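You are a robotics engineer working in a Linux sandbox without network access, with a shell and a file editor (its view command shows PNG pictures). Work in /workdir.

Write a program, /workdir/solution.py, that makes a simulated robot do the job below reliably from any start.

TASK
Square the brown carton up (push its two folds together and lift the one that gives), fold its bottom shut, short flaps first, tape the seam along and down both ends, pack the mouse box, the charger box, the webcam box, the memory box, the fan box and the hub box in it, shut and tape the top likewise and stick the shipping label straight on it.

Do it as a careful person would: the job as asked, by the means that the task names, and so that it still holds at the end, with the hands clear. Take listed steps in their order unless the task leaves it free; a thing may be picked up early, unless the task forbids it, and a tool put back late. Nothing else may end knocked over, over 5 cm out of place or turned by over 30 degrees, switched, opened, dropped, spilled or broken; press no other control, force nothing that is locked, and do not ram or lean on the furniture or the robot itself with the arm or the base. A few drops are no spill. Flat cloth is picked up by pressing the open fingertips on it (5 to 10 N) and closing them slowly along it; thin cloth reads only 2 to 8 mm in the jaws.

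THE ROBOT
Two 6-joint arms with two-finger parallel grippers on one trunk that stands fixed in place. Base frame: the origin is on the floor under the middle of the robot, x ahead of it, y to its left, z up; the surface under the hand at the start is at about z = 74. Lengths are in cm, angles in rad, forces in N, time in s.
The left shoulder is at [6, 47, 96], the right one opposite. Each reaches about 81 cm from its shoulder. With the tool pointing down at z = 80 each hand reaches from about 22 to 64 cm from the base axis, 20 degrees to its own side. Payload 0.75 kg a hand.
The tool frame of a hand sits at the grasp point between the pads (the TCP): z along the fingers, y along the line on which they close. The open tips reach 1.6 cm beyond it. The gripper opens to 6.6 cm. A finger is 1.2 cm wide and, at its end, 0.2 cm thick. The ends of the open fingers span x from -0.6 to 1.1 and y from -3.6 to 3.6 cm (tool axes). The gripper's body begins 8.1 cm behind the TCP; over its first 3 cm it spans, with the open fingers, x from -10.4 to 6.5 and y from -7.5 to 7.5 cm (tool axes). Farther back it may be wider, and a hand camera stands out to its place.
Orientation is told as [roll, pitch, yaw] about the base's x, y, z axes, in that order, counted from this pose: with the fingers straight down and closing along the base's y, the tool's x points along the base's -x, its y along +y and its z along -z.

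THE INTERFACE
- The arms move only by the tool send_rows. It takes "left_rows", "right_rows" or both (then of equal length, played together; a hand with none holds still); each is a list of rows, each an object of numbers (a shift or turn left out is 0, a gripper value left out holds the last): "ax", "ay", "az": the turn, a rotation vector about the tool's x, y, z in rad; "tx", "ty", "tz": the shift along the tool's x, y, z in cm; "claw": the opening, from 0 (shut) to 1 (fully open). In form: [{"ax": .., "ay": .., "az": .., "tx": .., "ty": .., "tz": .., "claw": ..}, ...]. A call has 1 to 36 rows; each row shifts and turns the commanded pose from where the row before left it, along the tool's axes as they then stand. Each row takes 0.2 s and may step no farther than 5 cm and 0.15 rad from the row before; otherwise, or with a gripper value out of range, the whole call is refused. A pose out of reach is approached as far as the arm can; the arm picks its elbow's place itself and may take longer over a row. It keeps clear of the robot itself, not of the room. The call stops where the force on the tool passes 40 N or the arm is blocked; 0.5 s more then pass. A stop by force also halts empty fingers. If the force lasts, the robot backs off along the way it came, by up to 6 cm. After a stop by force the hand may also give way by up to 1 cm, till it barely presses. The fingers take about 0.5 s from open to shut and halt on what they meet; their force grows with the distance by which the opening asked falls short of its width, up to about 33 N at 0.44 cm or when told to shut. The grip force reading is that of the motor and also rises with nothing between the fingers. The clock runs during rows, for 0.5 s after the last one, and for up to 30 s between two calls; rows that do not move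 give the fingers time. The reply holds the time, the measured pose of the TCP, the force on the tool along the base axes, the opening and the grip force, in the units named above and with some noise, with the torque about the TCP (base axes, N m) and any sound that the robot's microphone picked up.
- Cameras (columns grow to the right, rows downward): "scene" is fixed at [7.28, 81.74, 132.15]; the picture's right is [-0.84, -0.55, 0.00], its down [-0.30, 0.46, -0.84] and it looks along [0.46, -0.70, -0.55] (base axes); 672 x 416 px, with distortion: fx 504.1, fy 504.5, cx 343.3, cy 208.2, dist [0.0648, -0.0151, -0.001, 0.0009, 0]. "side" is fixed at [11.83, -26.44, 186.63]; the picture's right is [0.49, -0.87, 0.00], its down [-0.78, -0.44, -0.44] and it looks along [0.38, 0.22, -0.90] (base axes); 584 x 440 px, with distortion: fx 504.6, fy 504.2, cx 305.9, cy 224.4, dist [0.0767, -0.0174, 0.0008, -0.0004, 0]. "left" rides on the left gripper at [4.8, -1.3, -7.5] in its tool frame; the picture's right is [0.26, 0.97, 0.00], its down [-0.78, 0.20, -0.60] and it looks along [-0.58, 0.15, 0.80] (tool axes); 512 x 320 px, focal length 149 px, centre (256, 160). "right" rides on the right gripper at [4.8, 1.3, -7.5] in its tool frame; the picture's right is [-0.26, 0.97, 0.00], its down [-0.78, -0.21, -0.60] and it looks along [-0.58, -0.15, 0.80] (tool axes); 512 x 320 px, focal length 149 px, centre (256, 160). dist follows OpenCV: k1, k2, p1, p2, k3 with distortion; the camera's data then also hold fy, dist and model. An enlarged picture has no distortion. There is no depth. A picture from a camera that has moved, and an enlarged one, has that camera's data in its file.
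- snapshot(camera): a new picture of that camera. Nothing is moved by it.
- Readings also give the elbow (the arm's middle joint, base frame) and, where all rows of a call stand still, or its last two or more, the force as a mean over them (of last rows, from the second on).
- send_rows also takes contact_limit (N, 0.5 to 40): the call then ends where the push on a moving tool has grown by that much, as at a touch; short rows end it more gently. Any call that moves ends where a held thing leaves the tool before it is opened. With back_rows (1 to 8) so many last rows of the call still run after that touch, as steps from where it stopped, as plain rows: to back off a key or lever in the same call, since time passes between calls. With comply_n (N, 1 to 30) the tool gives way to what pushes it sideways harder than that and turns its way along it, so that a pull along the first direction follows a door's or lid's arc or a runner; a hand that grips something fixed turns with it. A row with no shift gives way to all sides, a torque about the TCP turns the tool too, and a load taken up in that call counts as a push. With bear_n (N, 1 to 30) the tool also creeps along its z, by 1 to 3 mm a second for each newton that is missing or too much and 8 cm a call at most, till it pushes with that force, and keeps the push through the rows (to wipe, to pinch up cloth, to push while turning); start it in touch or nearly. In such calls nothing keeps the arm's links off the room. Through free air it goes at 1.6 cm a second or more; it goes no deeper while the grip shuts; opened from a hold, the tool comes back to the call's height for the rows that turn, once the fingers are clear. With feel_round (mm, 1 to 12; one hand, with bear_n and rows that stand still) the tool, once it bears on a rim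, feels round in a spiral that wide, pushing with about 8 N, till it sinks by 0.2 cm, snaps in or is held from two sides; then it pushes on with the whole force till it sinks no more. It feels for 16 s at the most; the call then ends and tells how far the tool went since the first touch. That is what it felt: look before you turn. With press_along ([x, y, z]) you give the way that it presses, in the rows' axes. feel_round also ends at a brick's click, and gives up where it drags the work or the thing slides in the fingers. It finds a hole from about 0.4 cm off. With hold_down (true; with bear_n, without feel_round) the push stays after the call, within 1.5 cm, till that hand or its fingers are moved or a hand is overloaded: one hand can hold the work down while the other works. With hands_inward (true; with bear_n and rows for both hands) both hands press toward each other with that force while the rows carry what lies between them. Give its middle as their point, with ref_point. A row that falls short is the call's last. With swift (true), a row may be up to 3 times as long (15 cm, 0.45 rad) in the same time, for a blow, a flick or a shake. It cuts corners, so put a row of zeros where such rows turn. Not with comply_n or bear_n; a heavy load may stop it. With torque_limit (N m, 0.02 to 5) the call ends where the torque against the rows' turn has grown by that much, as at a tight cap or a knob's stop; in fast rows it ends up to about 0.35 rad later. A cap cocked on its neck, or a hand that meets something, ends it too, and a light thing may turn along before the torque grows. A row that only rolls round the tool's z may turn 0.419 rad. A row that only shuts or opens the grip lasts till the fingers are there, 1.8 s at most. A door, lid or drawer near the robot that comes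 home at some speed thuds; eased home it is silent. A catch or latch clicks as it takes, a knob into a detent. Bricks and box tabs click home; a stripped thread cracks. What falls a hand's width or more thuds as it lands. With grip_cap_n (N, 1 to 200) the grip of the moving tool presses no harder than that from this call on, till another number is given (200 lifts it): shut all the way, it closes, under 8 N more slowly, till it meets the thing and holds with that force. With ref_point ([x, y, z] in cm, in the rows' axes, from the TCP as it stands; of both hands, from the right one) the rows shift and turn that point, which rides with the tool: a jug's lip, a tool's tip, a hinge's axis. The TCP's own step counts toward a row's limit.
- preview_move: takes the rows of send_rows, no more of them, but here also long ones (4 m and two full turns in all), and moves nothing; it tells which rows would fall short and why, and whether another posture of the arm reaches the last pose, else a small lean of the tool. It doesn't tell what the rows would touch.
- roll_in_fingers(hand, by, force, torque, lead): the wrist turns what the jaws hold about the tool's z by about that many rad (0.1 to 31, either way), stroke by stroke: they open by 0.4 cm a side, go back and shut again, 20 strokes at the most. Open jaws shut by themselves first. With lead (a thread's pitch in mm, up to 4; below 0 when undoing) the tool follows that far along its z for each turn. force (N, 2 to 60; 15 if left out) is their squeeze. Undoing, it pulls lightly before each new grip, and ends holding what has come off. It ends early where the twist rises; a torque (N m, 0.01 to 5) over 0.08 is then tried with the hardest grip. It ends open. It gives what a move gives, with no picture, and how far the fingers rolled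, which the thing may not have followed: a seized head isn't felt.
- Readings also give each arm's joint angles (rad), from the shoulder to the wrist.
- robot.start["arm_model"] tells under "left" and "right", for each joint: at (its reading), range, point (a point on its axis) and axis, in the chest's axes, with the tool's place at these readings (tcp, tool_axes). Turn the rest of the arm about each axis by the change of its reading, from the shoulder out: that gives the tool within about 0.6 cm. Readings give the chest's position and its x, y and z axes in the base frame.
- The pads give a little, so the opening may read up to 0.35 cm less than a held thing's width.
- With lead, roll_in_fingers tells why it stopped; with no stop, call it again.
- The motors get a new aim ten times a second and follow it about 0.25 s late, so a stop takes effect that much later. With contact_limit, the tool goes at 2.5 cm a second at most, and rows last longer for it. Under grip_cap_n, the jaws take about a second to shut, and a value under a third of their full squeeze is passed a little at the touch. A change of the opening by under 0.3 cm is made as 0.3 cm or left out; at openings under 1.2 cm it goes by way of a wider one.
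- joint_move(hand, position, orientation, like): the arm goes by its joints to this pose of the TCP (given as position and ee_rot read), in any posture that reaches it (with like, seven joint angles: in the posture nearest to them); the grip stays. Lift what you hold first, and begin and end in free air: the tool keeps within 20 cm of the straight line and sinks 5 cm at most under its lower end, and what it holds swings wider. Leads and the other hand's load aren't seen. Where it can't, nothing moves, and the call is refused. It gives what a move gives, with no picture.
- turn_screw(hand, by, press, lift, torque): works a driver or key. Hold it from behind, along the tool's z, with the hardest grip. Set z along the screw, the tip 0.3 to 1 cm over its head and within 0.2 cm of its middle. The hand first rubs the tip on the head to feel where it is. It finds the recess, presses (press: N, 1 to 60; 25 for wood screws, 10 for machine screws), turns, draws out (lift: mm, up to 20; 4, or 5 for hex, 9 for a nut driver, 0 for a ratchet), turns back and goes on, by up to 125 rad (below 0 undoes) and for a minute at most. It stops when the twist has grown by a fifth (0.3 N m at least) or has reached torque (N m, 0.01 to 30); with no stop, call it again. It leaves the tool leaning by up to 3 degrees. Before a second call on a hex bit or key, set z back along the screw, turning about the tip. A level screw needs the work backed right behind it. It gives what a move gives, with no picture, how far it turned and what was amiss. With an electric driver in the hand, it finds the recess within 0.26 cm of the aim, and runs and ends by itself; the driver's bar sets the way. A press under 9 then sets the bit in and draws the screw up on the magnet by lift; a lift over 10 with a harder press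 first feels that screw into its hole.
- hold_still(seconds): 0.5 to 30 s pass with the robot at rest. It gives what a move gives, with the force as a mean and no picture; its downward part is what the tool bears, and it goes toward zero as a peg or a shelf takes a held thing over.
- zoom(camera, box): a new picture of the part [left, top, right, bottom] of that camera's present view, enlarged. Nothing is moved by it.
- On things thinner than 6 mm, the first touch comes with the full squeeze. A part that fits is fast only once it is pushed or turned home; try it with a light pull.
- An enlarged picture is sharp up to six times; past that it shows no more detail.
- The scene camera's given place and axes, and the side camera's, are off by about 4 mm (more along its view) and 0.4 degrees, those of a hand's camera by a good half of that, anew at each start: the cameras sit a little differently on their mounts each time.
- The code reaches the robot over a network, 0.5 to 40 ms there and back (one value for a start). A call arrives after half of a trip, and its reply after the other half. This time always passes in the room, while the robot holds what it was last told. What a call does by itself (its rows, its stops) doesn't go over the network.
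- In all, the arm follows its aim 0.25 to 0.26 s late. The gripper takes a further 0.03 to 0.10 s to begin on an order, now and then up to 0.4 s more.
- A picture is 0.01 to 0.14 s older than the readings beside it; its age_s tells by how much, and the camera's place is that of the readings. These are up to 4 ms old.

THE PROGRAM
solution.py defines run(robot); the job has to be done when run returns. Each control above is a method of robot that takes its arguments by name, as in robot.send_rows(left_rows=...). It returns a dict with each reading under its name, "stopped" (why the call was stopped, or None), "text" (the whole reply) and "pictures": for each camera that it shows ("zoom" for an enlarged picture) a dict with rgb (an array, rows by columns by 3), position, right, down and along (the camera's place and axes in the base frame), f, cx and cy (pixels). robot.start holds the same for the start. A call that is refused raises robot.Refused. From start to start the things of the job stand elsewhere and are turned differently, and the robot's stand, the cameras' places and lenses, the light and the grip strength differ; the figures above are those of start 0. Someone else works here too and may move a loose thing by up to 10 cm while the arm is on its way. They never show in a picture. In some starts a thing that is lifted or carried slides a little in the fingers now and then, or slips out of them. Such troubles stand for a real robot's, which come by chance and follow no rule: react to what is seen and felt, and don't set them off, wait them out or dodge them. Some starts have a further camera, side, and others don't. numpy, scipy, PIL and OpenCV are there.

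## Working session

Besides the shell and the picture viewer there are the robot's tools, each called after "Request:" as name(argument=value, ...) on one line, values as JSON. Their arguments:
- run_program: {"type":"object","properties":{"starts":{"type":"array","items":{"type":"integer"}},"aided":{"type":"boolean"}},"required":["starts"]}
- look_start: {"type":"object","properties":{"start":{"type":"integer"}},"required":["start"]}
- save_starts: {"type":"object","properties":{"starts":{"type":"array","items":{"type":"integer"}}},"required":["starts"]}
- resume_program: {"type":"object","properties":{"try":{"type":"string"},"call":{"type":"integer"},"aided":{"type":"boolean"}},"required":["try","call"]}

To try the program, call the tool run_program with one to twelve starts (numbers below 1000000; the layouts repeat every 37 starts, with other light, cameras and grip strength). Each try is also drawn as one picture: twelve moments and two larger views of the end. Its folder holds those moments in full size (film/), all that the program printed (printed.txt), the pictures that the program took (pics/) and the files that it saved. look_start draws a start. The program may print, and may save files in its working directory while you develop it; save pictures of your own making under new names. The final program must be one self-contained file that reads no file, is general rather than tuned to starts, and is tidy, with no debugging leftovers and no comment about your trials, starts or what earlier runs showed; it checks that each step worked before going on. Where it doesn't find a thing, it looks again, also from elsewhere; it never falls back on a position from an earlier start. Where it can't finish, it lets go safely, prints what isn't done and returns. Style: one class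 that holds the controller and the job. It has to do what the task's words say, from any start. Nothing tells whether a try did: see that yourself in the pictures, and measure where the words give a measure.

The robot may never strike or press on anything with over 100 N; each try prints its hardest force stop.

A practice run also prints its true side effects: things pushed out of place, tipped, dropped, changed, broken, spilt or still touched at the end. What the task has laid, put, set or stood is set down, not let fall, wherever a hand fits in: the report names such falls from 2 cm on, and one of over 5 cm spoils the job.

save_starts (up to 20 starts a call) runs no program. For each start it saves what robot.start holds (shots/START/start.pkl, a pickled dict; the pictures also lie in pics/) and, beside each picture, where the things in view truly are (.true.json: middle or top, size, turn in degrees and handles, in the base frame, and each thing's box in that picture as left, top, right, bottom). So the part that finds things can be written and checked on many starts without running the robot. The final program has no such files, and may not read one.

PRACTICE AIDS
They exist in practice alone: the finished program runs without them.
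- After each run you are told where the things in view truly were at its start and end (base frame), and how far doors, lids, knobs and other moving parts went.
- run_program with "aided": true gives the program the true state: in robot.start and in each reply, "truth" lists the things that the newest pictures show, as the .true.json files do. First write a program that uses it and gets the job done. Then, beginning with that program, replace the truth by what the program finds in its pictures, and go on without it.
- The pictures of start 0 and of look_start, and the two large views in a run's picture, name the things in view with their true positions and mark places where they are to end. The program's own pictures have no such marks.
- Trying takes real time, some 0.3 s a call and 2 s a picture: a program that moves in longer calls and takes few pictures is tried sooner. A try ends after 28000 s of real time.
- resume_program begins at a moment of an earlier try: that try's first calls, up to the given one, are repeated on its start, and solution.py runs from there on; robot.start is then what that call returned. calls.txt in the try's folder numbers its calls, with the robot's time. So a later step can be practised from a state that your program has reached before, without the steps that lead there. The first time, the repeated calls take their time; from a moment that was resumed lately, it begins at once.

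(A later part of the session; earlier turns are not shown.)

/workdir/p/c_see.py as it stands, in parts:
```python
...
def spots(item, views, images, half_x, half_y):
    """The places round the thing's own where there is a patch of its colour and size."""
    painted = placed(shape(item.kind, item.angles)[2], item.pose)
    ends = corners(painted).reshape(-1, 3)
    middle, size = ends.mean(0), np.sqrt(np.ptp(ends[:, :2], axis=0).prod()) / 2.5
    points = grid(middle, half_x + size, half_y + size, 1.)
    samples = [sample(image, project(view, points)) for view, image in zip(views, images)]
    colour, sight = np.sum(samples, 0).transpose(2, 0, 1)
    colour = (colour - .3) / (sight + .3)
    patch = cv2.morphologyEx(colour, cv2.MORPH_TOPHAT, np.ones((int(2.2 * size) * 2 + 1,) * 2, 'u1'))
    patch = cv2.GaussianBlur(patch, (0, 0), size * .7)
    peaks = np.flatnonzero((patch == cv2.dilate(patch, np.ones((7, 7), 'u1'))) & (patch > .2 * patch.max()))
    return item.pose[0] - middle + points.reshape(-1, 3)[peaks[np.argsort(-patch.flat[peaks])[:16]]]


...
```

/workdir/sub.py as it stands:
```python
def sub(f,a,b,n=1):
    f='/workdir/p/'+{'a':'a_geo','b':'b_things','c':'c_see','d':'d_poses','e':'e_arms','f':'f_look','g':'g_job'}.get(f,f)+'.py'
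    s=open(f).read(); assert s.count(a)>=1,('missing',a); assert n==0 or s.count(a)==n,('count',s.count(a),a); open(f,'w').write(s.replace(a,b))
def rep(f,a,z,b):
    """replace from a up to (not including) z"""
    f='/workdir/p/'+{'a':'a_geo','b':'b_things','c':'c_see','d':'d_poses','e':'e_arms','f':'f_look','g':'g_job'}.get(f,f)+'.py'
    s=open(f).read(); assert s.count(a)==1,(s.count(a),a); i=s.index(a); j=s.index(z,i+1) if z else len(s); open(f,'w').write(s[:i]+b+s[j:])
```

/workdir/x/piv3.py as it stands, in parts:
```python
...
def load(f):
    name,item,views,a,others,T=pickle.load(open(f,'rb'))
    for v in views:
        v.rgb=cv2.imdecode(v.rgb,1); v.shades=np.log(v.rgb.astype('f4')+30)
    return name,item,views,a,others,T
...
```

```bash
cd /workdir; cat p/e_arms.py
```

```text
# ---------------------------------------------------------------- the robot at work

TABLE_TOP = np.array([block((10, -90, 70), (110, 90, TABLE))])
BACKDROP = np.array([block((72, -90, TABLE), (110, 90, 130))])
CARRYING_HEIGHT = 93.
RETRIES = 5


def finger_points(opening):
    return np.array([(x * (.6 + .29 * back), side * (opening / 2 + outer * (.25 + .27 * back)), TIP - back)
                     for back in (0, 1.2, 2.5, 4, 5.5, 7.1) for x in (-1, 0, 1) for side in (-1, 1)
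                     for outer in (0, 1)])


BODY_POINTS = lattice(HAND_BODY, 3.8)


def hand_points(pose, opening):
    return pose[0] + np.vstack([finger_points(opening), BODY_POINTS]) @ pose[1].T


def gap_between(points, solids):
    return distances(points, solids).min(initial=99)


def steps_needed(start, end, speed):
    turned = norm(turn_of(end[1] @ start[1].T))
    return int(max(norm(end[0] - start[0]) / (.2 * speed), turned / min(.12, .012 * speed))) + 1


def straight(start, end, count):
    """Poses in even steps after the start, up to the end."""
    spin = turn_of(end[1] @ start[1].T)
    return [(start[0] + share * (end[0] - start[0]), turn(share * spin) @ start[1])
            for share in np.arange(1, count + 1) / count]


def filled(poses):
    return poses[:1] + [pose for start, end in zip(poses, poses[1:])
                        for pose in straight(start, end, steps_needed(start, end, 15))]


def apart(first, second):
    """How far two poses differ; a tenth of a radian counts as a centimetre."""
    return max(norm(first[0] - second[0]), 10 * norm(turn_of(first[1] @ second[1].T)))


def lifted(pose, height):
    return at_height(pose[0], height), pose[1]


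class Packer:
    """Keeps what is known of the arms, the cameras and the things, and does the job step by step."""

    def __init__(self, robot):
        self.robot, self.reading, self.cameras = robot, robot.start, robot.start['pictures']
        self.error = {camera: np.zeros(len(NO_ERROR) if camera in HANDS else 6) for camera in self.cameras}
        self.mount = {camera: view_of(camera, picture, None, None).told for camera, picture in self.cameras.items()}
        self.arm = {hand: SimpleNamespace(held=None, grasp=None, load=0., way=np.zeros(6)) for hand in HANDS}
        for hand in HANDS:
            self.mount[hand] = compose(inverse(forward(hand, self.joints(hand))[0]), self.mount[hand])
            self.take_over(hand)
        self.things, self.wood, self.tape_on_seam = {}, dict.fromkeys(self.cameras, 255 * WOOD), False
        self.wood_end = self.carton_home = self.gun_home = self.handle_width = self.swing = None
        self.flat_place = self.stand_place = self.tape_place = self.packing_place = None

    # ------------------------------------------------------------ moving

    def joints(self, hand):
        return np.delete(self.reading[hand + '_joint angles'], 2) * MIRROR[hand]

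    def width(self, hand):
        return self.reading[hand + '_width']

    def tool(self, hand, joints):
        return forward(hand, joints, self.error[hand])[0]

    def at(self, hand):
        return self.tool(hand, self.joints(hand))

    def aim(self, hand):
        return self.tool(hand, self.arm[hand].wish)

    def lag(self, hand):
        """How far the tool is kept from its aim."""
        return self.at(hand)[0] - self.aim(hand)[0]

    def take_over(self, hand):
        """Goes on from where the arm is."""
        arm = self.arm[hand]
        arm.wish, arm.bias, arm.synced = self.joints(hand), np.zeros(6), False
        arm.command = forward(hand, arm.wish)[0]

    def heed(self, reading):
        """Takes in the reply to a move."""
        self.reading = reading
        for hand, arm in self.arm.items():
            if arm.held:
                self.things[arm.held].pose = compose(self.at(hand), arm.grasp)
        if reading['stopped'] or 'out of reach' in reading['text']:
            for hand in HANDS:
                self.take_over(hand)
            raise RuntimeError(f"the arm stopped short ({reading['stopped'] or 'out of reach'})")

    def sync(self, hand):
        """In free air, brings the arm by its joints to the commanded pose that is kept here."""
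        arm = self.arm[hand]
        (place, axes), arm.synced = arm.command, False
        with contextlib.suppress(self.robot.Refused):
            self.heed(self.robot.joint_move(hand=hand, position=place.tolist(),
                                            like=np.insert(arm.wish * MIRROR[hand], 2, 0).tolist(),
                                            orientation=Rotation.from_matrix(axes @ DOWNWARD).as_euler('xyz').tolist()))
            arm.synced = True

    def row(self, hand, joints):
        """The row that brings the arm to these joint angles, for all its sag and friction."""
        arm = self.arm[hand]
        sag, friction = sag_and_friction(hand, joints, arm.load)
        arm.way = np.clip(arm.way + 4 * (joints - arm.wish) / friction, -1, 1)
        arm.bias, arm.wish = arm.bias * np.exp(-1.5 * np.abs(joints - arm.wish).max()), joints
        shift, axes = compose(inverse(arm.command), forward(hand, joints - sag + arm.way * friction + arm.bias)[0])
        spin = turn_of(axes)
        share = 1 / max(1, norm(shift) / 4.95, norm(spin) / .148)
        arm.command = compose(arm.command, (share * shift, turn(share * spin)))
        return dict(zip(('tx', 'ty', 'tz', 'ax', 'ay', 'az'), (share * np.r_[shift, spin]).tolist()))

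    def play(self, paths, opening=None):
        """Sends the arms along equally long lists of joint angles."""
        for start in range(0, max(map(len, paths.values())), 36):
            rows = {hand + '_rows': [self.row(hand, joints) for joints in path[start:start + 36]]
                    for hand, path in paths.items()}
            for hand_rows in rows.values() if opening is not None else ():
                hand_rows[0]['claw'] = float(np.clip(opening / FULL_OPENING, 0, 1))
            self.heed(self.robot.send_rows(**rows))

    def wait(self, seconds):
        self.reading = self.robot.hold_still(seconds=seconds)

    def grip(self, hand, opening):
        self.play({hand: [self.arm[hand].wish] * 4}, opening)

    def hold(self, hand, name, load=0.):
        arm = self.arm[hand]
        arm.held, arm.grasp, arm.load = name, compose(inverse(self.at(hand)), self.things[name].pose), load

    def release(self, hand, opening):
        self.arm[hand].held, self.arm[hand].load = None, 0.
        self.grip(hand, opening)

    def holding(self, hand, pose):
        """The tool pose that gives the held thing this pose."""
        return compose(pose, inverse(self.arm[hand].grasp))

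    def settle(self, *hands, within=.2):
        """In free air, trims the command till the tools are at their aims."""
        for _ in range(3):
            astray = [hand for hand in hands if norm(self.lag(hand)) > within
                      or norm(turn_of(self.at(hand)[1].T @ self.aim(hand)[1])) > .015]
            if not astray:
                return
            for hand in astray:
                if norm(self.lag(hand)) > 1.5:
                    raise RuntimeError(f'the {hand} hand is held up')
                arm = self.arm[hand]
                miss = arm.wish - self.joints(hand)
                miss *= np.abs(miss) > .0012
                way = np.where(miss, np.sign(miss), arm.way)
                caution = .3 * (way - arm.way) * sag_and_friction(hand, arm.wish, arm.load)[1]
                arm.bias, arm.way = arm.bias + miss.clip(-.03, .03) - caution, way
            self.play({hand: [self.arm[hand].wish] * 2 for hand in astray})

    def track(self, hand, poses, joints):
        """The joint angles for a run of close poses; None if the arm cannot follow it."""
        path = [joints]
        for pose in poses:
            path.append(backward(hand, pose, self.error[hand], path[-1]))
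            if path[-1] is None or np.abs(path[-1] - path[-2]).max() > .9:
                return None
        return path[1:]

    def posture(self, hand, poses):
        """Joint angles at the first pose from which the arm can go through them all; None if there are none."""
        first = backward(hand, poses[0], self.error[hand], margin=-9)
        if first is None:
            return None
        flipped = np.r_[first[:3], wrap(first[3] + np.pi), -first[4], wrap(first[5] + np.pi)]
        run = filled(poses)
        paths = filter(None, (self.track(hand, run, joints) for joints in (first, flipped)))
        return max(paths, key=lambda path: min(.09, np.min([path - LOWEST, HIGHEST - path])), default=[None])[0]

    def move(self, goals, speed=15., frame=(np.zeros(3), np.eye(3))):
        """Takes the tools through their lists of poses, in straight lines and in step."""
        runs = {hand: [self.aim(hand)] for hand in goals}
        for poses in zip(*goals.values()):
            ends = dict(zip(goals, (compose(frame, pose) for pose in poses)))
            count = max(steps_needed(runs[hand][-1], ends[hand], speed) for hand in goals)
            for hand in goals:
                runs[hand] += straight(runs[hand][-1], ends[hand], count)
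        paths = {hand: self.track(hand, run[1:], self.arm[hand].wish) for hand, run in runs.items()}
        if None in paths.values():
            raise RuntimeError('a pose is out of reach')
        self.play(paths)

    def lower(self, hand, goal):
        """Whether the tool gets down to the goal; it goes in short steps, and no farther once it is held up."""
        for pose in straight(self.aim(hand), goal, int(norm(goal[0] - self.aim(hand)[0]) / 1.3) + 1):
            self.move({hand: [pose]}, 6)
            if self.lag(hand)[2] > .85:
                return False
        return True

    def solids(self, *without):
        return np.vstack([NOTHING] + [solids_of(item) for name, item in self.things.items() if name not in without])

    def arm_solids(self, hand):
        return arm_solids(hand, self.joints(hand), self.error[hand], self.width(hand))

    def obstacles(self, hand):
        other = RIGHT if hand == LEFT else LEFT
        return np.vstack([TABLE_TOP, BACKDROP, PLATFORM, self.arm_solids(other), self.solids(self.arm[hand].held)])

    def joint_line(self, hand, start, end):
        """Joint angles in even steps that fit in rows."""
        count = int(np.abs(end - start).max() / .125) + 1
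        while True:
            path = list(np.linspace(start, end, count + 1))
            poses = [self.tool(hand, joints) for joints in path]
            worst = max(max(norm(a[0] - b[0]) / 4.2, norm(turn_of(a[1].T @ b[1])) / .125)
                        for a, b in zip(poses, poses[1:]))
            if worst <= 1:
                return path[1:]
            count = int(count * worst) + 1

    def route(self, hand, goal):
        """Joint angles that lead to the goal, clear of all that is known."""
        arm, obstacles = self.arm[hand], self.obstacles(hand)
        carried = [lattice(placed(shape(self.things[arm.held].kind, ())[0], arm.grasp), 3)] if arm.held else []
        local = np.vstack([finger_points(self.width(hand)), BODY_POINTS] + carried)

        def gaps(joints):
            (place, axes), elbow, wrist, _ = forward(hand, joints, self.error[hand])
            return np.minimum(distances(place + local @ axes.T, obstacles).min(1),
                              distances(np.linspace(elbow, wrist, 7), obstacles).min(1) - 5)

        def above(joints):
            pose = self.tool(hand, joints)
            inward = unit(at_height(SHOULDER[hand] - pose[0], 0))
            ways = 6 * UP, 14 * UP + 4 * inward, 24 * UP + 10 * inward, 8 * UP - 8 * pose[1][:, 2], 10 * UP - 3 * inward
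            found = (backward(hand, shifted(pose, way), self.error[hand], joints) for way in ways)
            return [()] + [(tuple(joints),) for joints in found if joints is not None]

        @functools.lru_cache(None)
        def leg(start, end, margin):
            path = self.joint_line(hand, vec(*start), vec(*end))
            return path if all((gaps(joints) >= np.minimum(margin, least)).all() for joints in path) else None

        least = np.minimum(gaps(arm.wish), gaps(goal)) - .3
        middle, dice = (arm.wish + goal) / 2, np.random.default_rng(0)
        scattered = middle - vec(0, .4, 0, 0, 0, 0) + dice.normal(0, .4, (12, 6))
        vias = [PARK * MIRROR[hand], *scattered.clip(LOWEST + .1, HIGHEST - .1)]
        routes = [(tuple(arm.wish), *out, *via, *back, tuple(goal)) for out, via, back in
                  itertools.product(above(arm.wish), [()] + [(tuple(via),) for via in vias], above(goal))]
        routes.sort(key=lambda stops: norm(np.diff(stops, axis=0) * (2, 2, 2, 1, 1, .5)).sum())
        for margin, stops in itertools.product((3, 1.3, .2), routes):
            if all(leg(*ends, margin) for ends in zip(stops, stops[1:])):
                return [joints for ends in zip(stops, stops[1:]) for joints in leg(*ends, margin)]
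        raise RuntimeError('the arm finds no free way')

    def pass_straight_wrist(self, hand, path):
        """Rows steer the wrist badly while it is straight, so the arm goes by its joints there if it can."""
        before = copy.copy(self.arm[hand])
        for joints in path:
            self.row(hand, joints)
        self.sync(hand)
        if not self.arm[hand].synced:
            self.arm[hand] = before
            self.play({hand: path})
            if np.abs(self.joints(hand) - path[-1]).max() > .5:
                self.take_over(hand)
                raise RuntimeError('the arm does not get past its straight wrist')

    def travel(self, hand, goal, opening=None):
        if np.abs(goal - self.arm[hand].wish).max() > 1e-3 or opening is not None:
            path = self.route(hand, goal) + [goal]
            for bent, part in itertools.groupby(path, lambda joints: joints is goal or abs(joints[4]) > .25):
                if bent:
                    self.play({hand: list(part)}, opening)
                else:
                    self.pass_straight_wrist(hand, list(part))
        if not self.arm[hand].synced:
            self.sync(hand)

    def approach(self, hand, poses, frame=(np.zeros(3), np.eye(3)), opening=None):
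        """Travels to the first pose, in a posture from which the others can be followed."""
        goal = self.posture(hand, [compose(frame, pose) for pose in poses])
        if goal is None:
            raise RuntimeError('a pose is out of reach')
        self.travel(hand, goal, opening)

    def park(self, *hands):
        for hand in hands:
            self.travel(hand, PARK * MIRROR[hand])
```

```bash
cd /workdir; cat p/d_poses.py; cat tail.py
```

```text
# ---------------------------------------------------------------- where the hands go
# These poses are in the axes of the thing that is worked on. A side is 1 for the left hand and -1
# for the right one. The angles of walls, flaps and the tape gun are in degrees here.

def at_fold(side, along, height, lean):
    """Open fingers at a fold of the flat carton, leaning away from it."""
    return fingertips(vec(along, 0, height), mix(-UP, side * AHEAD, lean), -side * AHEAD)


def under_wall(angle, radius=13., push=0.):
    """Open fingers behind the wall that rises from the flat carton."""
    along, _, height = radius * mix(AHEAD, UP, np.radians(angle))
    return at_fold(-1, HALF_LENGTH - push + along, CARD + height, min(1.1, .55 + .35 * np.radians(angle)))


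def pinning(height, back=0.):
    """Shut fingers that hold the lying carton down by its lowest flap."""
    way = mix(ACROSS, AHEAD, .4)
    return fingertips(vec(-2, -12.1, height) - back * way, mix(-UP, way, .87), -UP)


def pinching(side, back=0.):
    """Fingers round the upper flap of the tube's left wall."""
    axes = axes_from(mix(-UP, side * AHEAD, .6), -side * AHEAD)
    return vec(-4 * side, 8.15 + .22 * back, 11.4) - back * axes[:, 2], axes


def round_flap(index, angles, lean, flip, back):
    """Fingers round the middle of an upper flap, as it stands."""
    out = (AHEAD, -AHEAD, ACROSS, -ACROSS)[index - 1]
    hinge = out * (HALF_LENGTH, HALF_WIDTH, 0) + CARD / 2 * out + (SHORT_HINGE if index < 3 else LONG_HINGE) * UP
    along = mix(UP, -out, angles[index])
    axes = axes_from(-along, flip * np.cross(out, UP)) @ turn(ACROSS * lean)
    return hinge + 5.5 * along - (TIP + back) * axes[:, 2], axes


def beside_flap(hinge, out, angle, radius, proud):
    """A point off the outer face of a flap that has turned inward by the angle."""
    return hinge + radius * mix(UP, -out, np.radians(angle)) + proud * mix(out, UP, np.radians(angle))


def at_short_corner(side, angle, radius=5., across=5.8):
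    """Shut fingers behind a short flap, near the wall that the other hand holds."""
    out = -side * AHEAD
    point = beside_flap(vec(-10.9 * side, across, SHORT_HINGE), out, angle, radius, .45)
    return fingertips(point, .35 * ACROSS - UP - (.45 if angle < 126 else .2) * out, -ACROSS)


def at_short_middle(side, angle):
    """Shut fingers behind the middle of a short flap: the far one for the left hand."""
    point = beside_flap(vec(10.9 * side, -.5 * side, SHORT_HINGE), side * AHEAD, angle, 5.5, .5)
    return fingertips(point, mix(-UP, -side * ACROSS, .45), -side * ACROSS)


def leaning(side, point, lean=1.):
    """Shut fingers that lean out to their own side, flat face down."""
    return fingertips(point, mix(-UP, -side * ACROSS, lean), -AHEAD)


def behind_long_flap(side, angle, radius, down=0.):
    """Shut fingers behind a long flap; toward the seam the right ones move on, so that they pass the left ones."""
    hinge = vec(-2 if side > 0 else np.interp(angle, (55, 90), (-2, 1)), 7.85 * side, LONG_HINGE - down)
    return leaning(side, beside_flap(hinge, side * ACROSS, angle, radius, .33))


def folding_long_flap(side, angle):
    """Both hands need the same long lever, or the carton slides off; at the end the right one makes way."""
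    radii, downs = ((6.4, 6), (0, .75)) if side > 0 else ((6.7, 4.55), (0, 1.8))
    radius, down = np.interp(angle, (45, 90), radii), np.interp(angle, (45, 90), downs)
    return behind_long_flap(side, angle, radius, down)


def inside_long_flap(side, angle):
    point = beside_flap(vec(0, 7.85 * side, LONG_HINGE), side * ACROSS, angle, 6, -.35)
    return leaning(side, point, .3 - .12 * np.radians(angle))


def at_long_edge(side, angle):
    """A finger's face against the free edge of a long flap that is spread outward."""
    lean = np.interp(angle, (-90, -60, -30), (.8, .58, .4))
    edge = beside_flap(vec(-2, 8.15 * side, LONG_HINGE), side * ACROSS, angle, FLAP, 0)
    return leaning(side, edge + 3 * mix(-UP, -side * ACROSS, lean - .26), lean)


def clamping(side, point, roll, gap):
    """Open fingertips square on a long wall, beside the point."""
    axes = turn(ACROSS * (roll + .15)) @ axes_from(-side * ACROSS, -UP)
    return point + side * (HALF_WIDTH + CARD + gap + TIP) * ACROSS, axes


def shoving(gap):
    """Open fingertips low on the left wall."""
    return fingertips(vec(0, 8.6 + gap, -.6), -ACROSS - .36 * UP, -UP)


AT_HANDLE = vec(-4.8, -1.7, 0), DOWNWARD


def rolling(along, height, tilt, skew=0.):
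    """The tape gun, hanging with its roller over the seam; the skew sets in as it tilts back."""
    axes = turn(UP * skew * max(0, tilt - 10) / 50) @ axes_from(-ACROSS, mix(-UP, AHEAD, np.radians(tilt)))
    return vec(along, 0, LID + height) - axes @ ROLLER, axes


def reared(pull, pitch, swing):
    """The tape gun in the axes of its place: raised on its tip, pulled along, and swung round its roll."""
    tip, raised = ROLLER + vec(.65, 0, -2.9), turn(pitch * ACROSS)
    axes = turn(-swing * UP) @ raised
    return tip + pull + raised @ (ROLL - tip) - axes @ ROLL, axes


# The way of the label's near end: off the feeder, and down on the carton round the place of its far edge.
LABEL_EDGE = vec(5.7, -4.05, LID)
PEELING = [vec(along - 4.3, 0, rise)
           for along, rise in ((-4, 7), (-3, 0), (0, 0), (0, 1.1), (.7, 3), (2.5, 7), (4, 13))]
LAYING = [LABEL_EDGE + radius * mix(-AHEAD, UP, np.radians(angle))
          for angle, radius in ((65, 15), (55, 12), (47, 9.8), (35, 9.8), (22, 9.7), (11.5, 9.5))]


def at_label(point, swing):
    """Fingers above and below the near end of a label."""
    axes = axes_from(mix(AHEAD, -UP, .6), -ACROSS) @ turn(ACROSS * swing)
    return point - TIP * axes[:, 2], axes


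def gripping(size, flip, lift, shift, tilt=0., roll=0., skew=0.):
    """Fingers round a box, and their opening; None if they do not fit it so."""
    across = size[(flip + 1) % 2]
    need = across / np.cos(skew) + 1.3 * abs(np.tan(skew)) + 1.6 * abs(np.tan(roll))
    axes = turn(UP * (flip * SQUARE + skew)) @ turn(AHEAD * roll) @ turn(ACROSS * tilt) @ DOWNWARD
    opening = min(FULL_OPENING, need + 1.8)
    height = max(lift, .35 + .6 * abs(axes[2, 0]) + opening / 2 * abs(axes[2, 1]), size[2] - 2.2)
    if need > 6.15 or height + across / 2 * abs(axes[2, 1]) > size[2] - .6:
        return None
    tip = (height - size[2] / 2) * UP - shift * mix(AHEAD, ACROSS, flip * SQUARE)
    return (tip - TIP * axes[:, 2], axes), opening


def awkwardness(lean):
    return np.abs(lean) @ (1, 3, 2)


LEANS = sorted(np.radians(list(itertools.product((0, -12, 12, -24, 24, -35, 35, -45, 45, -52, 52), (0, -8, 8, -15, 15),
                                                 (0, -12, 12, -24, 24)))), key=awkwardness)

# How each box is packed, in this order: where the middle of its bottom comes to lie, the way of its
# long side, the way that it leans in the hand and by how many degrees, and where it is held (height
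# and shift). The low boxes lie at the ends, under the short flaps.
PACKING = {name: SimpleNamespace(place=vec(*place), way=way, out=out, lean=np.radians(lean),
                                 lift=lift, shift=shift, aside=aside)
           for name, place, way, out, lean, lift, shift, aside in (
               ('hub', (6.2, 3.3, 0), ACROSS, AHEAD, 25, 1.1, -2.2, 0),
               ('fan', (7.15, -4, 0), ACROSS, AHEAD, 25, 1.1, 1.3, 0),
               ('memory', (-6.5, -1.5, 0), ACROSS, -AHEAD, 25, .8, 0, 0),
               ('webcam', (0, 5.5, 0), -AHEAD, ACROSS, 15, 3.2, 1.8, -1.2),
               ('mouse', (0, -3.05, -.2), ACROSS, AHEAD, 0, 1.6, 0, 1.4),
               ('charger', (0, -2.5, 3.6), ACROSS, AHEAD, 0, 1.2, 0, 0))}
FLOOR = -4.4


def packed(name):
    """The pose in the carton at which a box is let go: on its inner edge, if it leans."""
    plan, size = PACKING[name], BOXES[name]
    lean = turn(np.cross(plan.out, UP) * plan.lean)
    edge = plan.place + FLOOR * UP - size[1] / 2 * plan.out
    return edge + lean @ (size[1] * plan.out + size[2] * UP) / 2, lean @ turn(UP * heading(plan.way))



# ======================= DEV TAIL
import pickle, sys, time, traceback, re, os
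np.set_printoptions(precision=2, suppress=True, linewidth=190)
LOG = open('log.txt', 'w', buffering=1)
JL = open('joints.txt', 'w', buffering=1)
def log(*a): print(*a, file=LOG)
def caller():
    f = sys._getframe(2); out = []
    while f and len(out) < 3:
        n = f.f_code.co_name
        if n not in ('move', 'play', 'find', 'spot', 'move_gun', 'wrapped', 'run', 'work', '<lambda>', 'call', 'attempt'): out.append('%s:%d' % (n, f.f_lineno))
        if n == 'wrapped': break
        f = f.f_back
    return ' '.join(out)
class Proxy:
    def __init__(s, r): s.r = r; s.n = 0; s.start = r.start; s.Refused = r.Refused; s.T = {}; s.t = 0; s.fresh = {}
    def __getattr__(s, k):
        def call(**kw):
            try: out = getattr(s.r, k)(**kw)
            except s.Refused as e: log('  REFUSED', k, str(e)[:200]); raise
            s.n += 1; s.t = out.get('t', s.t)
            for t in out.get('truth') or []: s.T[t['name']] = t; s.fresh[t['name']] = s.n
            for l in out['text'].split('\n'):
                if 'heard' in l or 'out of reach' in l: log('   ', s.n, l[:160])
            if out.get('stopped'): log('  STOPPED', s.n, out['stopped'])
            return out
        return call
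def truth_of(P, name, item):
    T = P.robot.T; ok = lambda n: n in T and P.robot.fresh[n] > P.robot.n - 6
    def d(c, yaw, per):
        return 'err %s %.1f' % (item.pose[0] - c, np.degrees(wrap(heading(item.pose[1][:, 0]) - np.radians(yaw), per)))
    if name in BOXES and ok(name + ' box'):
        t = T[name + ' box']; return d(t['centre'], t['yaw'], SQUARE) + ' tilt %s' % t.get('tilt')
    if name == 'gun' and ok('red tape gun'): t = T['red tape gun']; return d(t['centre'], t['yaw'], 2 * np.pi) + ' tilt %s' % t.get('tilt')
    if name in ('feeder', 'label') and ok('shipping label'): t = T['shipping label']; return d(t['centre'], t['yaw'], SQUARE)
    if name == 'carton':
        s = ''
        if ok('brown carton'):
            t = T['brown carton']; s = 'T %s %s' % (t['centre'], t['yaw'])
            if item.kind == 'lying': s = d(t['centre'], t['yaw'], SQUARE)
            else:
                c = [compose(item.pose, (k * HALF_WIDTH * mix(ACROSS, AHEAD, item.angles[0]) + k * .15 * ACROSS, np.eye(3)))[0] for k in (1, -1)]
                c = min(c, key=lambda c: norm(c - t['centre'])); s = 'err %s %.1f' % (c - t['centre'], np.degrees(wrap(heading(item.pose[1][:, 0]) - np.radians(t['yaw']), SQUARE)))
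        return s + ' ' + ' '.join('%s%s=%.0f' % (n.split()[2][0] + n.split()[2][1], n.split()[3][0], t['now']) for n, t in sorted(T.items()) if 'now' in t and 'carton' in n and ok(n))
    return ''
def overlay(views, items, name):
    ims = []
    for v in views[:8]:
        im = v.rgb[..., ::-1].copy()
        for it in items:
            e = world_edges(it); m = edge_marks(v, e, solids_of(it), .5)
            for a, b in project(v, e[m.index]) if m else (): cv2.line(im, tuple((a * 16).astype(int).tolist()), tuple(((a + .6 * (b - a)) * 16).astype(int).tolist()), (255, 0, 255), 1, cv2.LINE_AA, 4)
        ims.append(cv2.resize(im, (int(330 * im.shape[1] / im.shape[0]), 330), interpolation=cv2.INTER_AREA))
    if ims: cv2.imwrite(name + '.jpg', np.hstack(ims))
def show(item): return '%s %s yaw %.1f%s' % (item.kind, item.pose[0], np.degrees(heading(item.pose[1][:, 0])), ' %s' % np.degrees(item.angles).round() if len(item.angles) else '')
def keep(views):
    return [SimpleNamespace(**{**vars(v), 'shades': None, 'rgb': cv2.imencode('.jpg', v.rgb, [1, 97])[1]}) for v in views]
def bare(it): return thing(it.kind, it.pose[0], 0, it.angles, it.pose[1])
def dump(s, f): pickle.dump(({**{k: v for k, v in vars(s).items() if k not in ('robot', 'last') and not callable(v)}, 'things': {n: bare(t) for n, t in s.things.items()}}, s.robot.n), open(f, 'wb'))
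class Dev(Packer):
    def spot(s, name, item, views, *a, **k):
        global best_match
        real, got = best_match, []
        def spy(*a, **k): got.append(real(*a, **k)); return got[-1]
        best_match = spy
        try: m = super().spot(name, item, views, *a, **k)
        finally: best_match = real
        g = m or got[-1]; tag = 'f%04d_%s' % (s.robot.n, name)
        if g:
            log('  ', s.robot.n, 'spot' if m else 'MISS', name, show(g), 'q%.2f c%.2f' % (g.quality, getattr(g, 'colour', 0)), 'moved %.1f' % norm(g.pose[0] - item.pose[0]), '|', truth_of(s, name, g), '|', caller())
            if len(views) < 9: overlay(views, [g], tag)
        else: log('  ', s.robot.n, 'NOTHING', name)
        if (len(views) < 9 or not m) and OPT.get('keep'): pickle.dump((name, bare(item), keep(views), a, s.solids(name), s.robot.T), open(tag + '.pkl', 'wb'))
        return m
    def look(s, *a, **k):
        s.last = super().look(*a, **k); return s.last
    def gauge(s, hand, *a, **k):
        name = s.arm[hand].held; before = s.arm[hand].grasp; it = s.things[name]; old = thing(it.kind, it.pose[0], 0, it.angles, it.pose[1])
        out = super().gauge(hand, *a, **k); g = s.arm[hand].grasp; tag = 'f%04d_held' % s.robot.n
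        log('  ', s.robot.n, 'gauge', name, 'slid', before[1].T @ (g[0] - before[0]), np.degrees(turn_of(before[1].T @ g[1])).round(1), 'w %.2f' % s.width(hand), '|', truth_of(s, name, s.things[name]), '|', caller())
        overlay(s.last, [s.things[name]], tag)
        if OPT.get('keep'): pickle.dump((name, old, keep(s.last), a, s.solids(name), s.robot.T), open(tag + '.pkl', 'wb'))
        return out
    def check_tape(s):
        views = []; look = s.look
        s.look = lambda *a, **k: (views.append(look(*a, **k)), views[-1])[1]
        def tracer(frame, ev, arg):
            if frame.f_code.co_name != 'check_tape': return None
            if ev == 'return' and 'excess' in frame.f_locals: log('   tape', frame.f_locals['excess'])
            return tracer
        sys.settrace(tracer)
        try: super().check_tape()
        finally:
            sys.settrace(None); del s.look
            if len(views) > 1: overlay(sum(views, []), [], 'f%04d_tape' % s.robot.n)
    def play(s, paths, *a, **k):
        try: return super().play(paths, *a, **k)
        finally:
            for h in paths: a = s.arm[h]; JL.write(' '.join([str(s.robot.n), h, sys._getframe(1).f_code.co_name, str(a.load)] + ['%.5f' % x for x in np.r_[a.wish, s.joints(h), a.way, a.bias]]) + '\n')
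            if OPT.get('v', 1): log('    .', s.robot.n, 't%.0f' % s.robot.t, ' '.join('%s %s lag%s F%s w%.2f%s' % (h[0], s.at(h)[0].round(1), s.lag(h).round(1), np.round(s.reading[h + '_force']), s.width(h), ' T%.2f h%.1f' % (s.reading[h + '_torque'][1], s.roller_height()) if s.arm[h].held == 'gun' else '') for h in paths), caller())
            if OPT.get('film') and s.robot.n >= OPT['film'] and sys._getframe(1).f_code.co_name != 'settle':
                n = s.robot.n; overlay(Packer.look(s, np.mean([s.at(h)[0] for h in paths], 0), OPT.get('rad', 12)), [], 'f%04d_film' % n); s.robot.n = n
            if s.robot.n >= OPT.get('stop', 1e9): raise SystemExit
    def recover(s):
        if OPT.get('tries') == 0: raise SystemExit
        s.last = None
        log('RECOVER', s.robot.n)
        try: return super().recover()
        except Exception as e:
            dump(s, 'e%d.pkl' % s.robot.n); log('ERROR rec', s.robot.n, repr(e), ['%s:%d' % (x.name, x.lineno) for x in traceback.extract_tb(e.__traceback__)[1:] if x.name not in ('play', 'spot')]); raise
    def steps(s):
        def wrap_step(i, title, step):
            def wrapped():
                s.last = None
                if i not in s.saved: dump(s, 's%d.pkl' % i)
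                s.saved.append(i)
                log('STEP', i, title, 'wood_end %s y0 %.0f' % (s.wood_end, s.flat_place[0][1]) if i == 1 else '', 'call', s.robot.n, 't %.0f' % s.robot.t, 'real %.0f' % (time.time() - T0))
                try: return step()
                except Exception as e:
                    dump(s, 'e%d.pkl' % s.robot.n); log('ERROR', i, s.robot.n, repr(e), ['%s:%d' % (x.name, x.lineno) for x in traceback.extract_tb(e.__traceback__)[1:] if x.name not in ('play', 'spot')]); raise
            return title, wrapped
        return [wrap_step(i, *st) for i, st in enumerate(super().steps())][OPT.get('from', 0):OPT.get('to', 99)]
T0 = time.time()
def run(robot):
    P = Proxy(robot)
    if 'state' in OPT:
        p = Dev.__new__(Dev); d, P.n = pickle.load(open(OPT['state'], 'rb')); p.gun_home = p.carton_home = None; vars(p).update(d); p.robot = P; p.resumed = True
    else:
        if OPT.get('noside'): P.start = {**P.start, 'pictures': {k: v for k, v in P.start['pictures'].items() if k != 'side'}}
        p = Dev(P)
    p.saved = []
    try:
        if 'pre' in OPT: exec(open('/workdir/x/%s.py' % OPT['pre']).read(), {**globals(), 's': p})
        p.work()
    except SystemExit: log('stopped as asked')
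    except Exception as e: log('ABORT', traceback.format_exc()[-900:] if not isinstance(e, RuntimeError) else e)
    log('END call', P.n, 't %.0f' % P.t, 'real %.0f' % (time.time() - T0))
```

```bash
cd /workdir; python3 - <<'E'
import json,glob
m={}
for f in glob.glob('shots/*/pics/*true.json')+glob.glob('shots/*/*true.json'):
    d=json.load(open(f)); 
    for t in (d if isinstance(d,list) else d.get('things',[])):
        c=t.get('centre') or t.get('middle')
        if c: m.setdefault(t['name'],[]).append(c)
import numpy as np
for k,v in m.items(): v=np.array(v); print(k,len(v),v.min(0),v.max(0))
E
grep -n "PLATFORM =" -A4 p/a_geo.py
```

```text
brown carton 228 [29.  -3.6 74.2] [48.6 18.7 74.2]
mouse box 252 [31.7 12.4 75.9] [70.8 51.5 75.9]
charger box 252 [29.3 15.4 75.7] [69.1 59.6 75.7]
webcam box 252 [ 43.9 -10.1  76.3] [66.1 56.5 76.3]
memory box 252 [31.8 19.9 75. ] [69.6 61.  75. ]
fan box 252 [ 30.2 -11.1  75.2] [73.7 50.3 75.2]
hub box 252 [35.7  8.3 75.2] [72.4 57.9 75.2]
shipping label 252 [ 37.5 -56.7  81.5] [ 67.1 -32.7  81.5]
brown carton back bottom flap 248 [ 21.8 -20.7  75.1] [42.7  3.6 75.1]
brown carton front bottom flap 252 [19.9 -4.9 74.2] [40.4 19.5 74.2]
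brown carton left bottom flap 240 [19.9 -1.8 74.8] [42.5 22.5 74.8]
brown carton back wall 248 [ 30.9 -19.4  75.1] [51.6  2.8 75.1]
brown carton left wall 252 [28.6 -0.6 74.8] [49.5 21.7 74.8]
brown carton back top flap 168 [ 39.9 -19.4  75.1] [60.6  2.  75.1]
brown carton front top flap 108 [38.1 -2.3 74.2] [57.1 17.9 74.2]
brown carton right bottom flap 104 [ 29.  -21.   74.5] [43.8 -1.3 74.5]
brown carton right wall 72 [ 36.6 -21.   74.5] [52.3 -1.7 74.5]
brown carton left top flap 72 [37.3  0.6 74.8] [55.4 19.4 74.8]
red tape gun 20 [ 42.2 -22.5  76.9] [ 45.2 -20.8  76.9]
label feeder 4 [ 46.2 -38.4  77.7] [ 46.2 -38.4  77.7]
232:PLATFORM = np.array([block((-30, -62, 80), (18, 62, 83.3))]
233-                    + [block((-1, 40 * side, 83), (13, 54 * side, 100)) for side in (-1, 1)])
234-
235-
236-def finger_solids(opening):
```

```bash
cd /workdir; grep -n "^TABLE" p/a_geo.py; PYTHONPATH=. python3 - <<'E'
from sub import *
sub('c',"    patch = cv2.GaussianBlur(patch, (0, 0), size * .7)\n","    patch = cv2.GaussianBlur(patch, (0, 0), size * .7) * (points[..., 0] > TABLE_EDGE)\n")
E
sed -n 1,40p p/a_geo.py
```

```text
20:TABLE = 74.
"""Sets up a carton, packs six boxes in it, tapes it shut and labels it.

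Lengths are in cm. A pose is a pair of a place and a matrix whose columns are its axes.
"""
import contextlib
import copy
import functools
import itertools
import re
from types import SimpleNamespace

import cv2
import numpy as np
from scipy.spatial.transform import Rotation

HANDS = LEFT, RIGHT = 'left', 'right'
SIDE = {LEFT: 1, RIGHT: -1}
AHEAD, ACROSS, UP = np.eye(3)
DOWNWARD = np.diag([-1., 1., -1.])
TABLE = 74.
TIP = 1.6
FULL_OPENING = 6.6
NOTHING = np.zeros((0, 5, 3))


# ---------------------------------------------------------------- geometry

def vec(*values):
    return np.array(values, float)


def norm(v):
    return np.linalg.norm(v, axis=-1)


def unit(v):
    return v / np.maximum(norm(v), 1e-9)[..., None]


def turn(vector):
```

```bash
cd /workdir; sed -i 's/^TABLE = 74\.$/TABLE, TABLE_EDGE = 74., 24./' p/a_geo.py; ./build run=107_start231 from=9 to=10 pre=onend v=0
```

```text
resume 107_start231 call 540
```

Request:
resume_program(try="107_start231", call=540, aided=true)

```text
start 231: the program ran to its end; ended at 953 s after 77 calls; force stops 0; side effects: none; picture: runs/109_start231/film.png
truly, at the start (base frame, cm): brown carton middle [41.0, 15.2, 74.2], turned -82.0 degrees; mouse box middle [39.3, 37.2, 75.9], turned 123.0 degrees; brown carton inside top [36.5, 14.7, 82.3], turned -82.0 degrees; charger box middle [37.7, 55.3, 75.7], turned -169.0 degrees; webcam box middle [62.6, 10.3, 76.3], turned -96.0 degrees; memory box middle [67.7, 36.6, 75.0], turned -47.0 degrees; fan box middle [51.8, 38.1, 75.2], turned -90.0 degrees; hub box middle [54.6, 57.9, 75.2], turned 49.0 degrees; shipping label middle [47.3, -32.7, 81.5], turned -85.0 degrees; brown carton back bottom flap middle [34.0, -1.8, 75.1],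 turned to 0.0 degrees (shut 90.0, open 0.0); brown carton back wall middle [43.1, -0.6, 75.1], turned to 178.0 degrees (shut 90.0, open 0.0); brown carton front bottom flap middle [31.9, 14.0, 74.2], turned to 0.0 degrees (shut 90.0, open 0.0); brown carton left bottom flap middle [31.9, 17.1, 74.8], turned to 0.0 degrees (shut 90.0, open 0.0); brown carton left wall middle [40.6, 18.2, 74.8], turned to 2.0 degrees (shut 90.0, open 0.0); brown carton back top flap middle [52.1, 0.6, 75.1], turned to 0.0 degrees (shut 90.0, open 0.0); brown carton front top flap middle [50.0, 16.4, 74.2], turned to 0.0 degrees (shut 90.0, open 0.0)
truly, at the end (base frame, cm): brown carton middle [37.8, 0.9, 79.2], turned 179.0 degrees; mouse box middle [41.5, 46.9, 75.9], turned 127.0 degrees; brown carton inside top [37.9, 9.1, 74.8], turned 179.0 degrees; charger box middle [36.5, 61.3, 75.7], turned -169.0 degrees; webcam box middle [58.1, 64.6, 76.3], turned -121.0 degrees; memory box middle [44.6, 64.7, 75.0], turned -89.0 degrees; fan box middle [51.7, 38.0, 75.2], turned -90.0 degrees; hub box middle [43.3, 12.4, 75.9], turned 177.0 degrees; shipping label middle [47.3, -32.7, 81.5], turned -85.0 degrees; brown carton back top flap middle [37.9, 21.3, 84.9], turned to -81.9 degrees (shut 90.0, open 0.0); label feeder middle [49.9, -32.5, 77.7], turned -85.0 degrees
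truly, parts that move: brown carton back bottom flap turns from 90 (shut) to 0 (open) degrees: 0 at the start, 0 to 90 on the way, 90 at the end; brown carton back wall turns from 90 (shut) to 0 (open) degrees: 178 at the start, 90.3 to 178 on the way, 90.3 at the end; brown carton front bottom flap turns from 90 (shut) to 0 (open) degrees: 0 at the start, 0 to 90.1 on the way, 90.1 at the end; brown carton left bottom flap turns from 90 (shut) to 0 (open) degrees: 0 at the start, 0 to 89.8 on the way, 89.8 at the end; brown carton left wall turns from 90 (shut) to 0 (open) degrees: 2 at the start, 2 to 89.7 on the way, 89.7 at the end; brown carton back top flap turns from 90 (shut) to 0 (open) degrees: 0 at the start, -81.9 to 0 on the way, -81.9 at the end; brown carton front top flap turns from 90 (shut) to 0 (open) degrees: 0 at the start, -88.5 to 0 on the way, -88.5 at the end; brown carton left top flap turns from 90 (shut) to 0 (open) degrees: 0.5 at the start, 0.5 to 0.5 on the way, 0.5 at the end
```

```bash
cd /workdir; cut -c1-200 runs/109_start231/log.txt | tail -30
```

```text
   544 spot charger charger [37.54 55.16 75.7 ] yaw -79.5 q0.96 c0.65 moved 0.0 | err [-0.16 -0.14  0.  ] -0.5 tilt 0 | hover:1265 close_in:1273 take_box:1437
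   549 spot charger charger [37.54 55.12 75.7 ] yaw -79.8 q0.93 c0.54 moved 0.0 | err [-0.16 -0.18  0.  ] -0.8 tilt 0 | close_in:1276 take_box:1437 <module>:11
   558 MISS charger charger [38.63 53.48 75.7 ] yaw 113.5 q0.71 c0.28 moved 2.0 | err [ 0.83 -1.52 -2.8 ] 12.5 tilt 90 | <module>:15 <module>:74 _run_code:88
   560 MISS charger charger [38.52 51.83 75.7 ] yaw 107.4 q0.56 c0.34 moved 3.4 | err [ 0.72 -3.17 -2.8 ] 6.4 tilt 90 | <module>:15 <module>:74 _run_code:88
   602 MISS charger charger [20.73 13.83 75.7 ] yaw 92.9 q0.62 c0.44 moved 44.6 | err [-17.07 -41.17  -2.8 ] -8.1 tilt 90 | <genexpr>:1226 spot_fallen:1227 <module>:15
   602 MISS charger charger [20.01 24.65 76.6 ] yaw 95.5 q0.64 c0.26 moved 35.2 | err [-17.79 -30.35  -1.9 ] -5.5 tilt 90 | <genexpr>:1226 spot_fallen:1227 <module>:15
   602 MISS charger charger [38.97 53.11 78.9 ] yaw 117.9 q0.53 c0.28 moved 2.5 | err [ 1.17 -1.89  0.4 ] 16.9 tilt 90 | <genexpr>:1226 spot_fallen:1227 <module>:15
   602 MISS charger charger [36.61 57.5  80.2 ] yaw 118.3 q0.50 c0.29 moved 2.5 | err [-1.19  2.5   1.7 ] 17.3 tilt 90 | <genexpr>:1226 spot_fallen:1227 <module>:15
   602 MISS charger charger [37.78 52.35 76.31] yaw -72.6 q0.59 c0.29 moved 2.8 | err [-0.02 -2.65 -2.19] 6.4 tilt 90 | <genexpr>:1226 spot_fallen:1227 <module>:15
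   602 spot charger charger [37.59 54.86 78.44] yaw 53.7 q0.94 c0.61 moved 0.3 | err [-0.21 -0.14 -0.06] 42.7 tilt 90 | <genexpr>:1226 spot_fallen:1227 <module>:15
   602 MISS charger charger [ 72.14 -11.29  76.58] yaw -87.6 q0.55 c0.37 moved 74.9 | err [ 34.34 -66.29  -1.92] -8.6 tilt 90 | <genexpr>:1226 spot_fallen:1227 <module>:15
   602 MISS charger charger [70.49 20.58 77.59] yaw -77.6 q0.51 c0.31 moved 47.7 | err [ 32.69 -34.42  -0.91] 1.4 tilt 90 | <genexpr>:1226 spot_fallen:1227 <module>:15
   602 MISS charger charger [38.77 52.56 78.31] yaw -66.3 q0.61 c0.28 moved 3.3 | err [ 0.97 -2.44 -0.19] 12.7 tilt 90 | <genexpr>:1226 spot_fallen:1227 <module>:15
   602 MISS charger charger [73.71  1.4  76.99] yaw 0.2 q0.67 c0.33 moved 64.8 | err [ 35.91 -53.6   -1.51] -10.8 tilt 90 | <genexpr>:1226 spot_fallen:1227 <module>:15
RAISED the charger box does not lie flat
RECOVER 602
   611 spot carton crate [37.62  9.   79.19] yaw -0.5 [  0.   1.  -1. -82. -88.] q0.98 c0.48 moved 0.1 | err [-0.24 -0.05 -0.  ] 0.5 bat=-82 | recover:2195 recover:2330 <module>:17
   617 spot charger charger [36.31 61.22 75.7 ] yaw 101.0 q1.00 c0.73 moved 6.5 | err [-0.19 -0.08  0.  ] -0.0 tilt 0 | <genexpr>:1226 spot_fallen:1227 find_fallen:1255
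   617 spot charger charger [36.23 60.67 76.6 ] yaw 101.0 q0.85 c0.64 moved 6.0 | err [-0.27 -0.63  0.9 ] 0.0 tilt 0 | <genexpr>:1226 spot_fallen:1227 find_fallen:1255
   617 MISS charger charger [35.62 61.06 78.9 ] yaw 102.2 q0.59 c0.45 moved 6.5 | err [-0.88 -0.24  3.2 ] 1.2 tilt 0 | <genexpr>:1226 spot_fallen:1227 find_fallen:1255
   617 MISS charger charger [35.69 60.4  80.2 ] yaw 98.9 q0.57 c0.33 moved 5.9 | err [-0.81 -0.9   4.5 ] -2.1 tilt 0 | <genexpr>:1226 spot_fallen:1227 find_fallen:1255
   617 MISS charger charger [19.98 68.88 76.09] yaw 1.0 q0.79 c0.28 moved 22.5 | err [-16.52   7.58   0.39] -10.0 tilt 0 | <genexpr>:1226 spot_fallen:1227 find_fallen:1255
   617 MISS charger charger [35.9  61.91 76.73] yaw 84.5 q0.79 c0.43 moved 7.5 | err [-0.6   0.61  1.03] -16.5 tilt 0 | <genexpr>:1226 spot_fallen:1227 find_fallen:1255
   617 spot charger charger [36.33 61.23 75.64] yaw -79.1 q1.00 c0.73 moved 6.6 | err [-0.17 -0.07 -0.06] -0.1 tilt 0 | <genexpr>:1226 spot_fallen:1227 find_fallen:1255
   617 MISS charger charger [36.25 60.23 77.19] yaw -72.9 q0.79 c0.57 moved 5.6 | err [-0.25 -1.07  1.49] 6.1 tilt 0 | <genexpr>:1226 spot_fallen:1227 find_fallen:1255
   617 spot charger charger [36.52 61.29 75.68] yaw -78.1 q0.84 c0.75 moved 6.6 | err [ 0.02 -0.01 -0.02] 0.9 tilt 0 | <genexpr>:1226 spot_fallen:1227 find_fallen:1255
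   617 spot charger charger [36.1  61.57 76.59] yaw -83.2 q0.88 c0.68 moved 7.0 | err [-0.4   0.27  0.89] -4.2 tilt 0 | <genexpr>:1226 spot_fallen:1227 find_fallen:1255
no way webcam
stopped as asked
END call 617 t 953 real 77
```

```bash
cd /workdir; ./build final; awk 'length>120' solution.py | head; cat dryall; timeout 560 ./dryall 2>&1 | tail -50 | cut -c1-220
```

```text
#!/bin/bash
(python3 dry2.py $(seq 0 2 36) > /tmp/a.txt &  python3 dry2.py $(seq 1 2 36) > /tmp/b.txt; wait); sort -n /tmp/a.txt /tmp/b.txt | sed -E 's/calls [0-9]+ rows [0-9]+ [0-9]+s//' | grep -vE '^[0-9]+ ok y0 [0-9]+ *$' | cut -c1-250
0 FAIL the flap is not in the fingers @ ['attempt:43', 'stand_up:1706', 'pinch:1688', 'grip_flap:1693'] y0 10  
1 FAIL the flap is not in the fingers @ ['attempt:43', 'stand_up:1706', 'pinch:1688', 'grip_flap:1693'] y0 9  
2 FAIL the flap is not in the fingers @ ['attempt:43', 'stand_up:1706', 'pinch:1688', 'grip_flap:1693'] y0 18  
3 FAIL the flap is not in the fingers @ ['attempt:43', 'stand_up:1706', 'pinch:1688', 'grip_flap:1693'] y0 12  
4 FAIL the flap is not in the fingers @ ['attempt:43', 'stand_up:1706', 'pinch:1688', 'grip_flap:1693'] y0 9  
5 FAIL the flap is not in the fingers @ ['attempt:43', 'stand_up:1706', 'pinch:1688', 'grip_flap:1693'] y0 9  
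6 FAIL the flap is not in the fingers @ ['attempt:43', 'stand_up:1706', 'pinch:1688', 'grip_flap:1693'] y0 18  
7 FAIL the flap is not in the fingers @ ['attempt:43', 'stand_up:1706', 'pinch:1688', 'grip_flap:1693'] y0 14  
8 FAIL the flap is not in the fingers @ ['attempt:43', 'stand_up:1706', 'pinch:1688', 'grip_flap:1693'] y0 13  
9 FAIL the flap is not in the fingers @ ['attempt:43', 'stand_up:1706', 'pinch:1688', 'grip_flap:1693'] y0 19  
10 FAIL the flap is not in the fingers @ ['attempt:43', 'stand_up:1706', 'pinch:1688', 'grip_flap:1693'] y0 17  
11 FAIL the flap is not in the fingers @ ['attempt:43', 'stand_up:1706', 'pinch:1688', 'grip_flap:1693'] y0 18  
12 FAIL the flap is not in the fingers @ ['attempt:43', 'stand_up:1706', 'pinch:1688', 'grip_flap:1693'] y0 19  
13 FAIL the flap is not in the fingers @ ['attempt:43', 'stand_up:1706', 'pinch:1688', 'grip_flap:1693'] y0 18  
14 FAIL the flap is not in the fingers @ ['attempt:43', 'stand_up:1706', 'pinch:1688', 'grip_flap:1693'] y0 10  
15 FAIL the flap is not in the fingers @ ['attempt:43', 'stand_up:1706', 'pinch:1688', 'grip_flap:1693'] y0 10  lower_box/l/fan:0.5@1477 set_box_down/l/fan:0.5@1464
16 FAIL the flap is not in the fingers @ ['attempt:43', 'stand_up:1706', 'pinch:1688', 'grip_flap:1693'] y0 19  
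17 FAIL the flap is not in the fingers @ ['attempt:43', 'stand_up:1706', 'pinch:1688', 'grip_flap:1693'] y0 9  
18 FAIL the flap is not in the fingers @ ['attempt:43', 'stand_up:1706', 'pinch:1688', 'grip_flap:1693'] y0 13  
19 FAIL the flap is not in the fingers @ ['attempt:43', 'stand_up:1706', 'pinch:1688', 'grip_flap:1693'] y0 21  break_open/l/webcam:0.0@1638
20 FAIL the flap is not in the fingers @ ['attempt:43', 'stand_up:1706', 'pinch:1688', 'grip_flap:1693'] y0 16  
21 FAIL the flap is not in the fingers @ ['attempt:43', 'stand_up:1706', 'pinch:1688', 'grip_flap:1693'] y0 18  
22 FAIL the flap is not in the fingers @ ['attempt:43', 'stand_up:1706', 'pinch:1688', 'grip_flap:1693'] y0 9  
23 FAIL the flap is not in the fingers @ ['attempt:43', 'stand_up:1706', 'pinch:1688', 'grip_flap:1693'] y0 17  
24 FAIL the flap is not in the fingers @ ['attempt:43', 'stand_up:1706', 'pinch:1688', 'grip_flap:1693'] y0 16  
25 FAIL the flap is not in the fingers @ ['attempt:43', 'stand_up:1706', 'pinch:1688', 'grip_flap:1693'] y0 9  
26 FAIL the flap is not in the fingers @ ['attempt:43', 'stand_up:1706', 'pinch:1688', 'grip_flap:1693'] y0 12  
27 FAIL the flap is not in the fingers @ ['attempt:43', 'stand_up:1706', 'pinch:1688', 'grip_flap:1693'] y0 15  break_open/l/mouse:0.4@1641
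28 FAIL a pose is out of reach @ ['attempt:43', 'make_room:1514', 'move_box:1506', 'set_box_down:1462', 'approach:1150'] y0 17  
29 FAIL the flap is not in the fingers @ ['attempt:43', 'stand_up:1706', 'pinch:1688', 'grip_flap:1693'] y0 15  
30 FAIL the flap is not in the fingers @ ['attempt:43', 'stand_up:1706', 'pinch:1688', 'grip_flap:1693'] y0 21  
31 FAIL the flap is not in the fingers @ ['attempt:43', 'stand_up:1706', 'pinch:1688', 'grip_flap:1693'] y0 9  
32 FAIL the flap is not in the fingers @ ['attempt:43', 'stand_up:1706', 'pinch:1688', 'grip_flap:1693'] y0 17  
33 FAIL the flap is not in the fingers @ ['attempt:43', 'stand_up:1706', 'pinch:1688', 'grip_flap:1693'] y0 9  
34 FAIL the flap is not in the fingers @ ['attempt:43', 'stand_up:1706', 'pinch:1688', 'grip_flap:1693'] y0 18  
35 FAIL the flap is not in the fingers @ ['attempt:43', 'stand_up:1706', 'pinch:1688', 'grip_flap:1693'] y0 16  
36 FAIL the flap is not in the fingers @ ['attempt:43', 'stand_up:1706', 'pinch:1688', 'grip_flap:1693'] y0 9  
```

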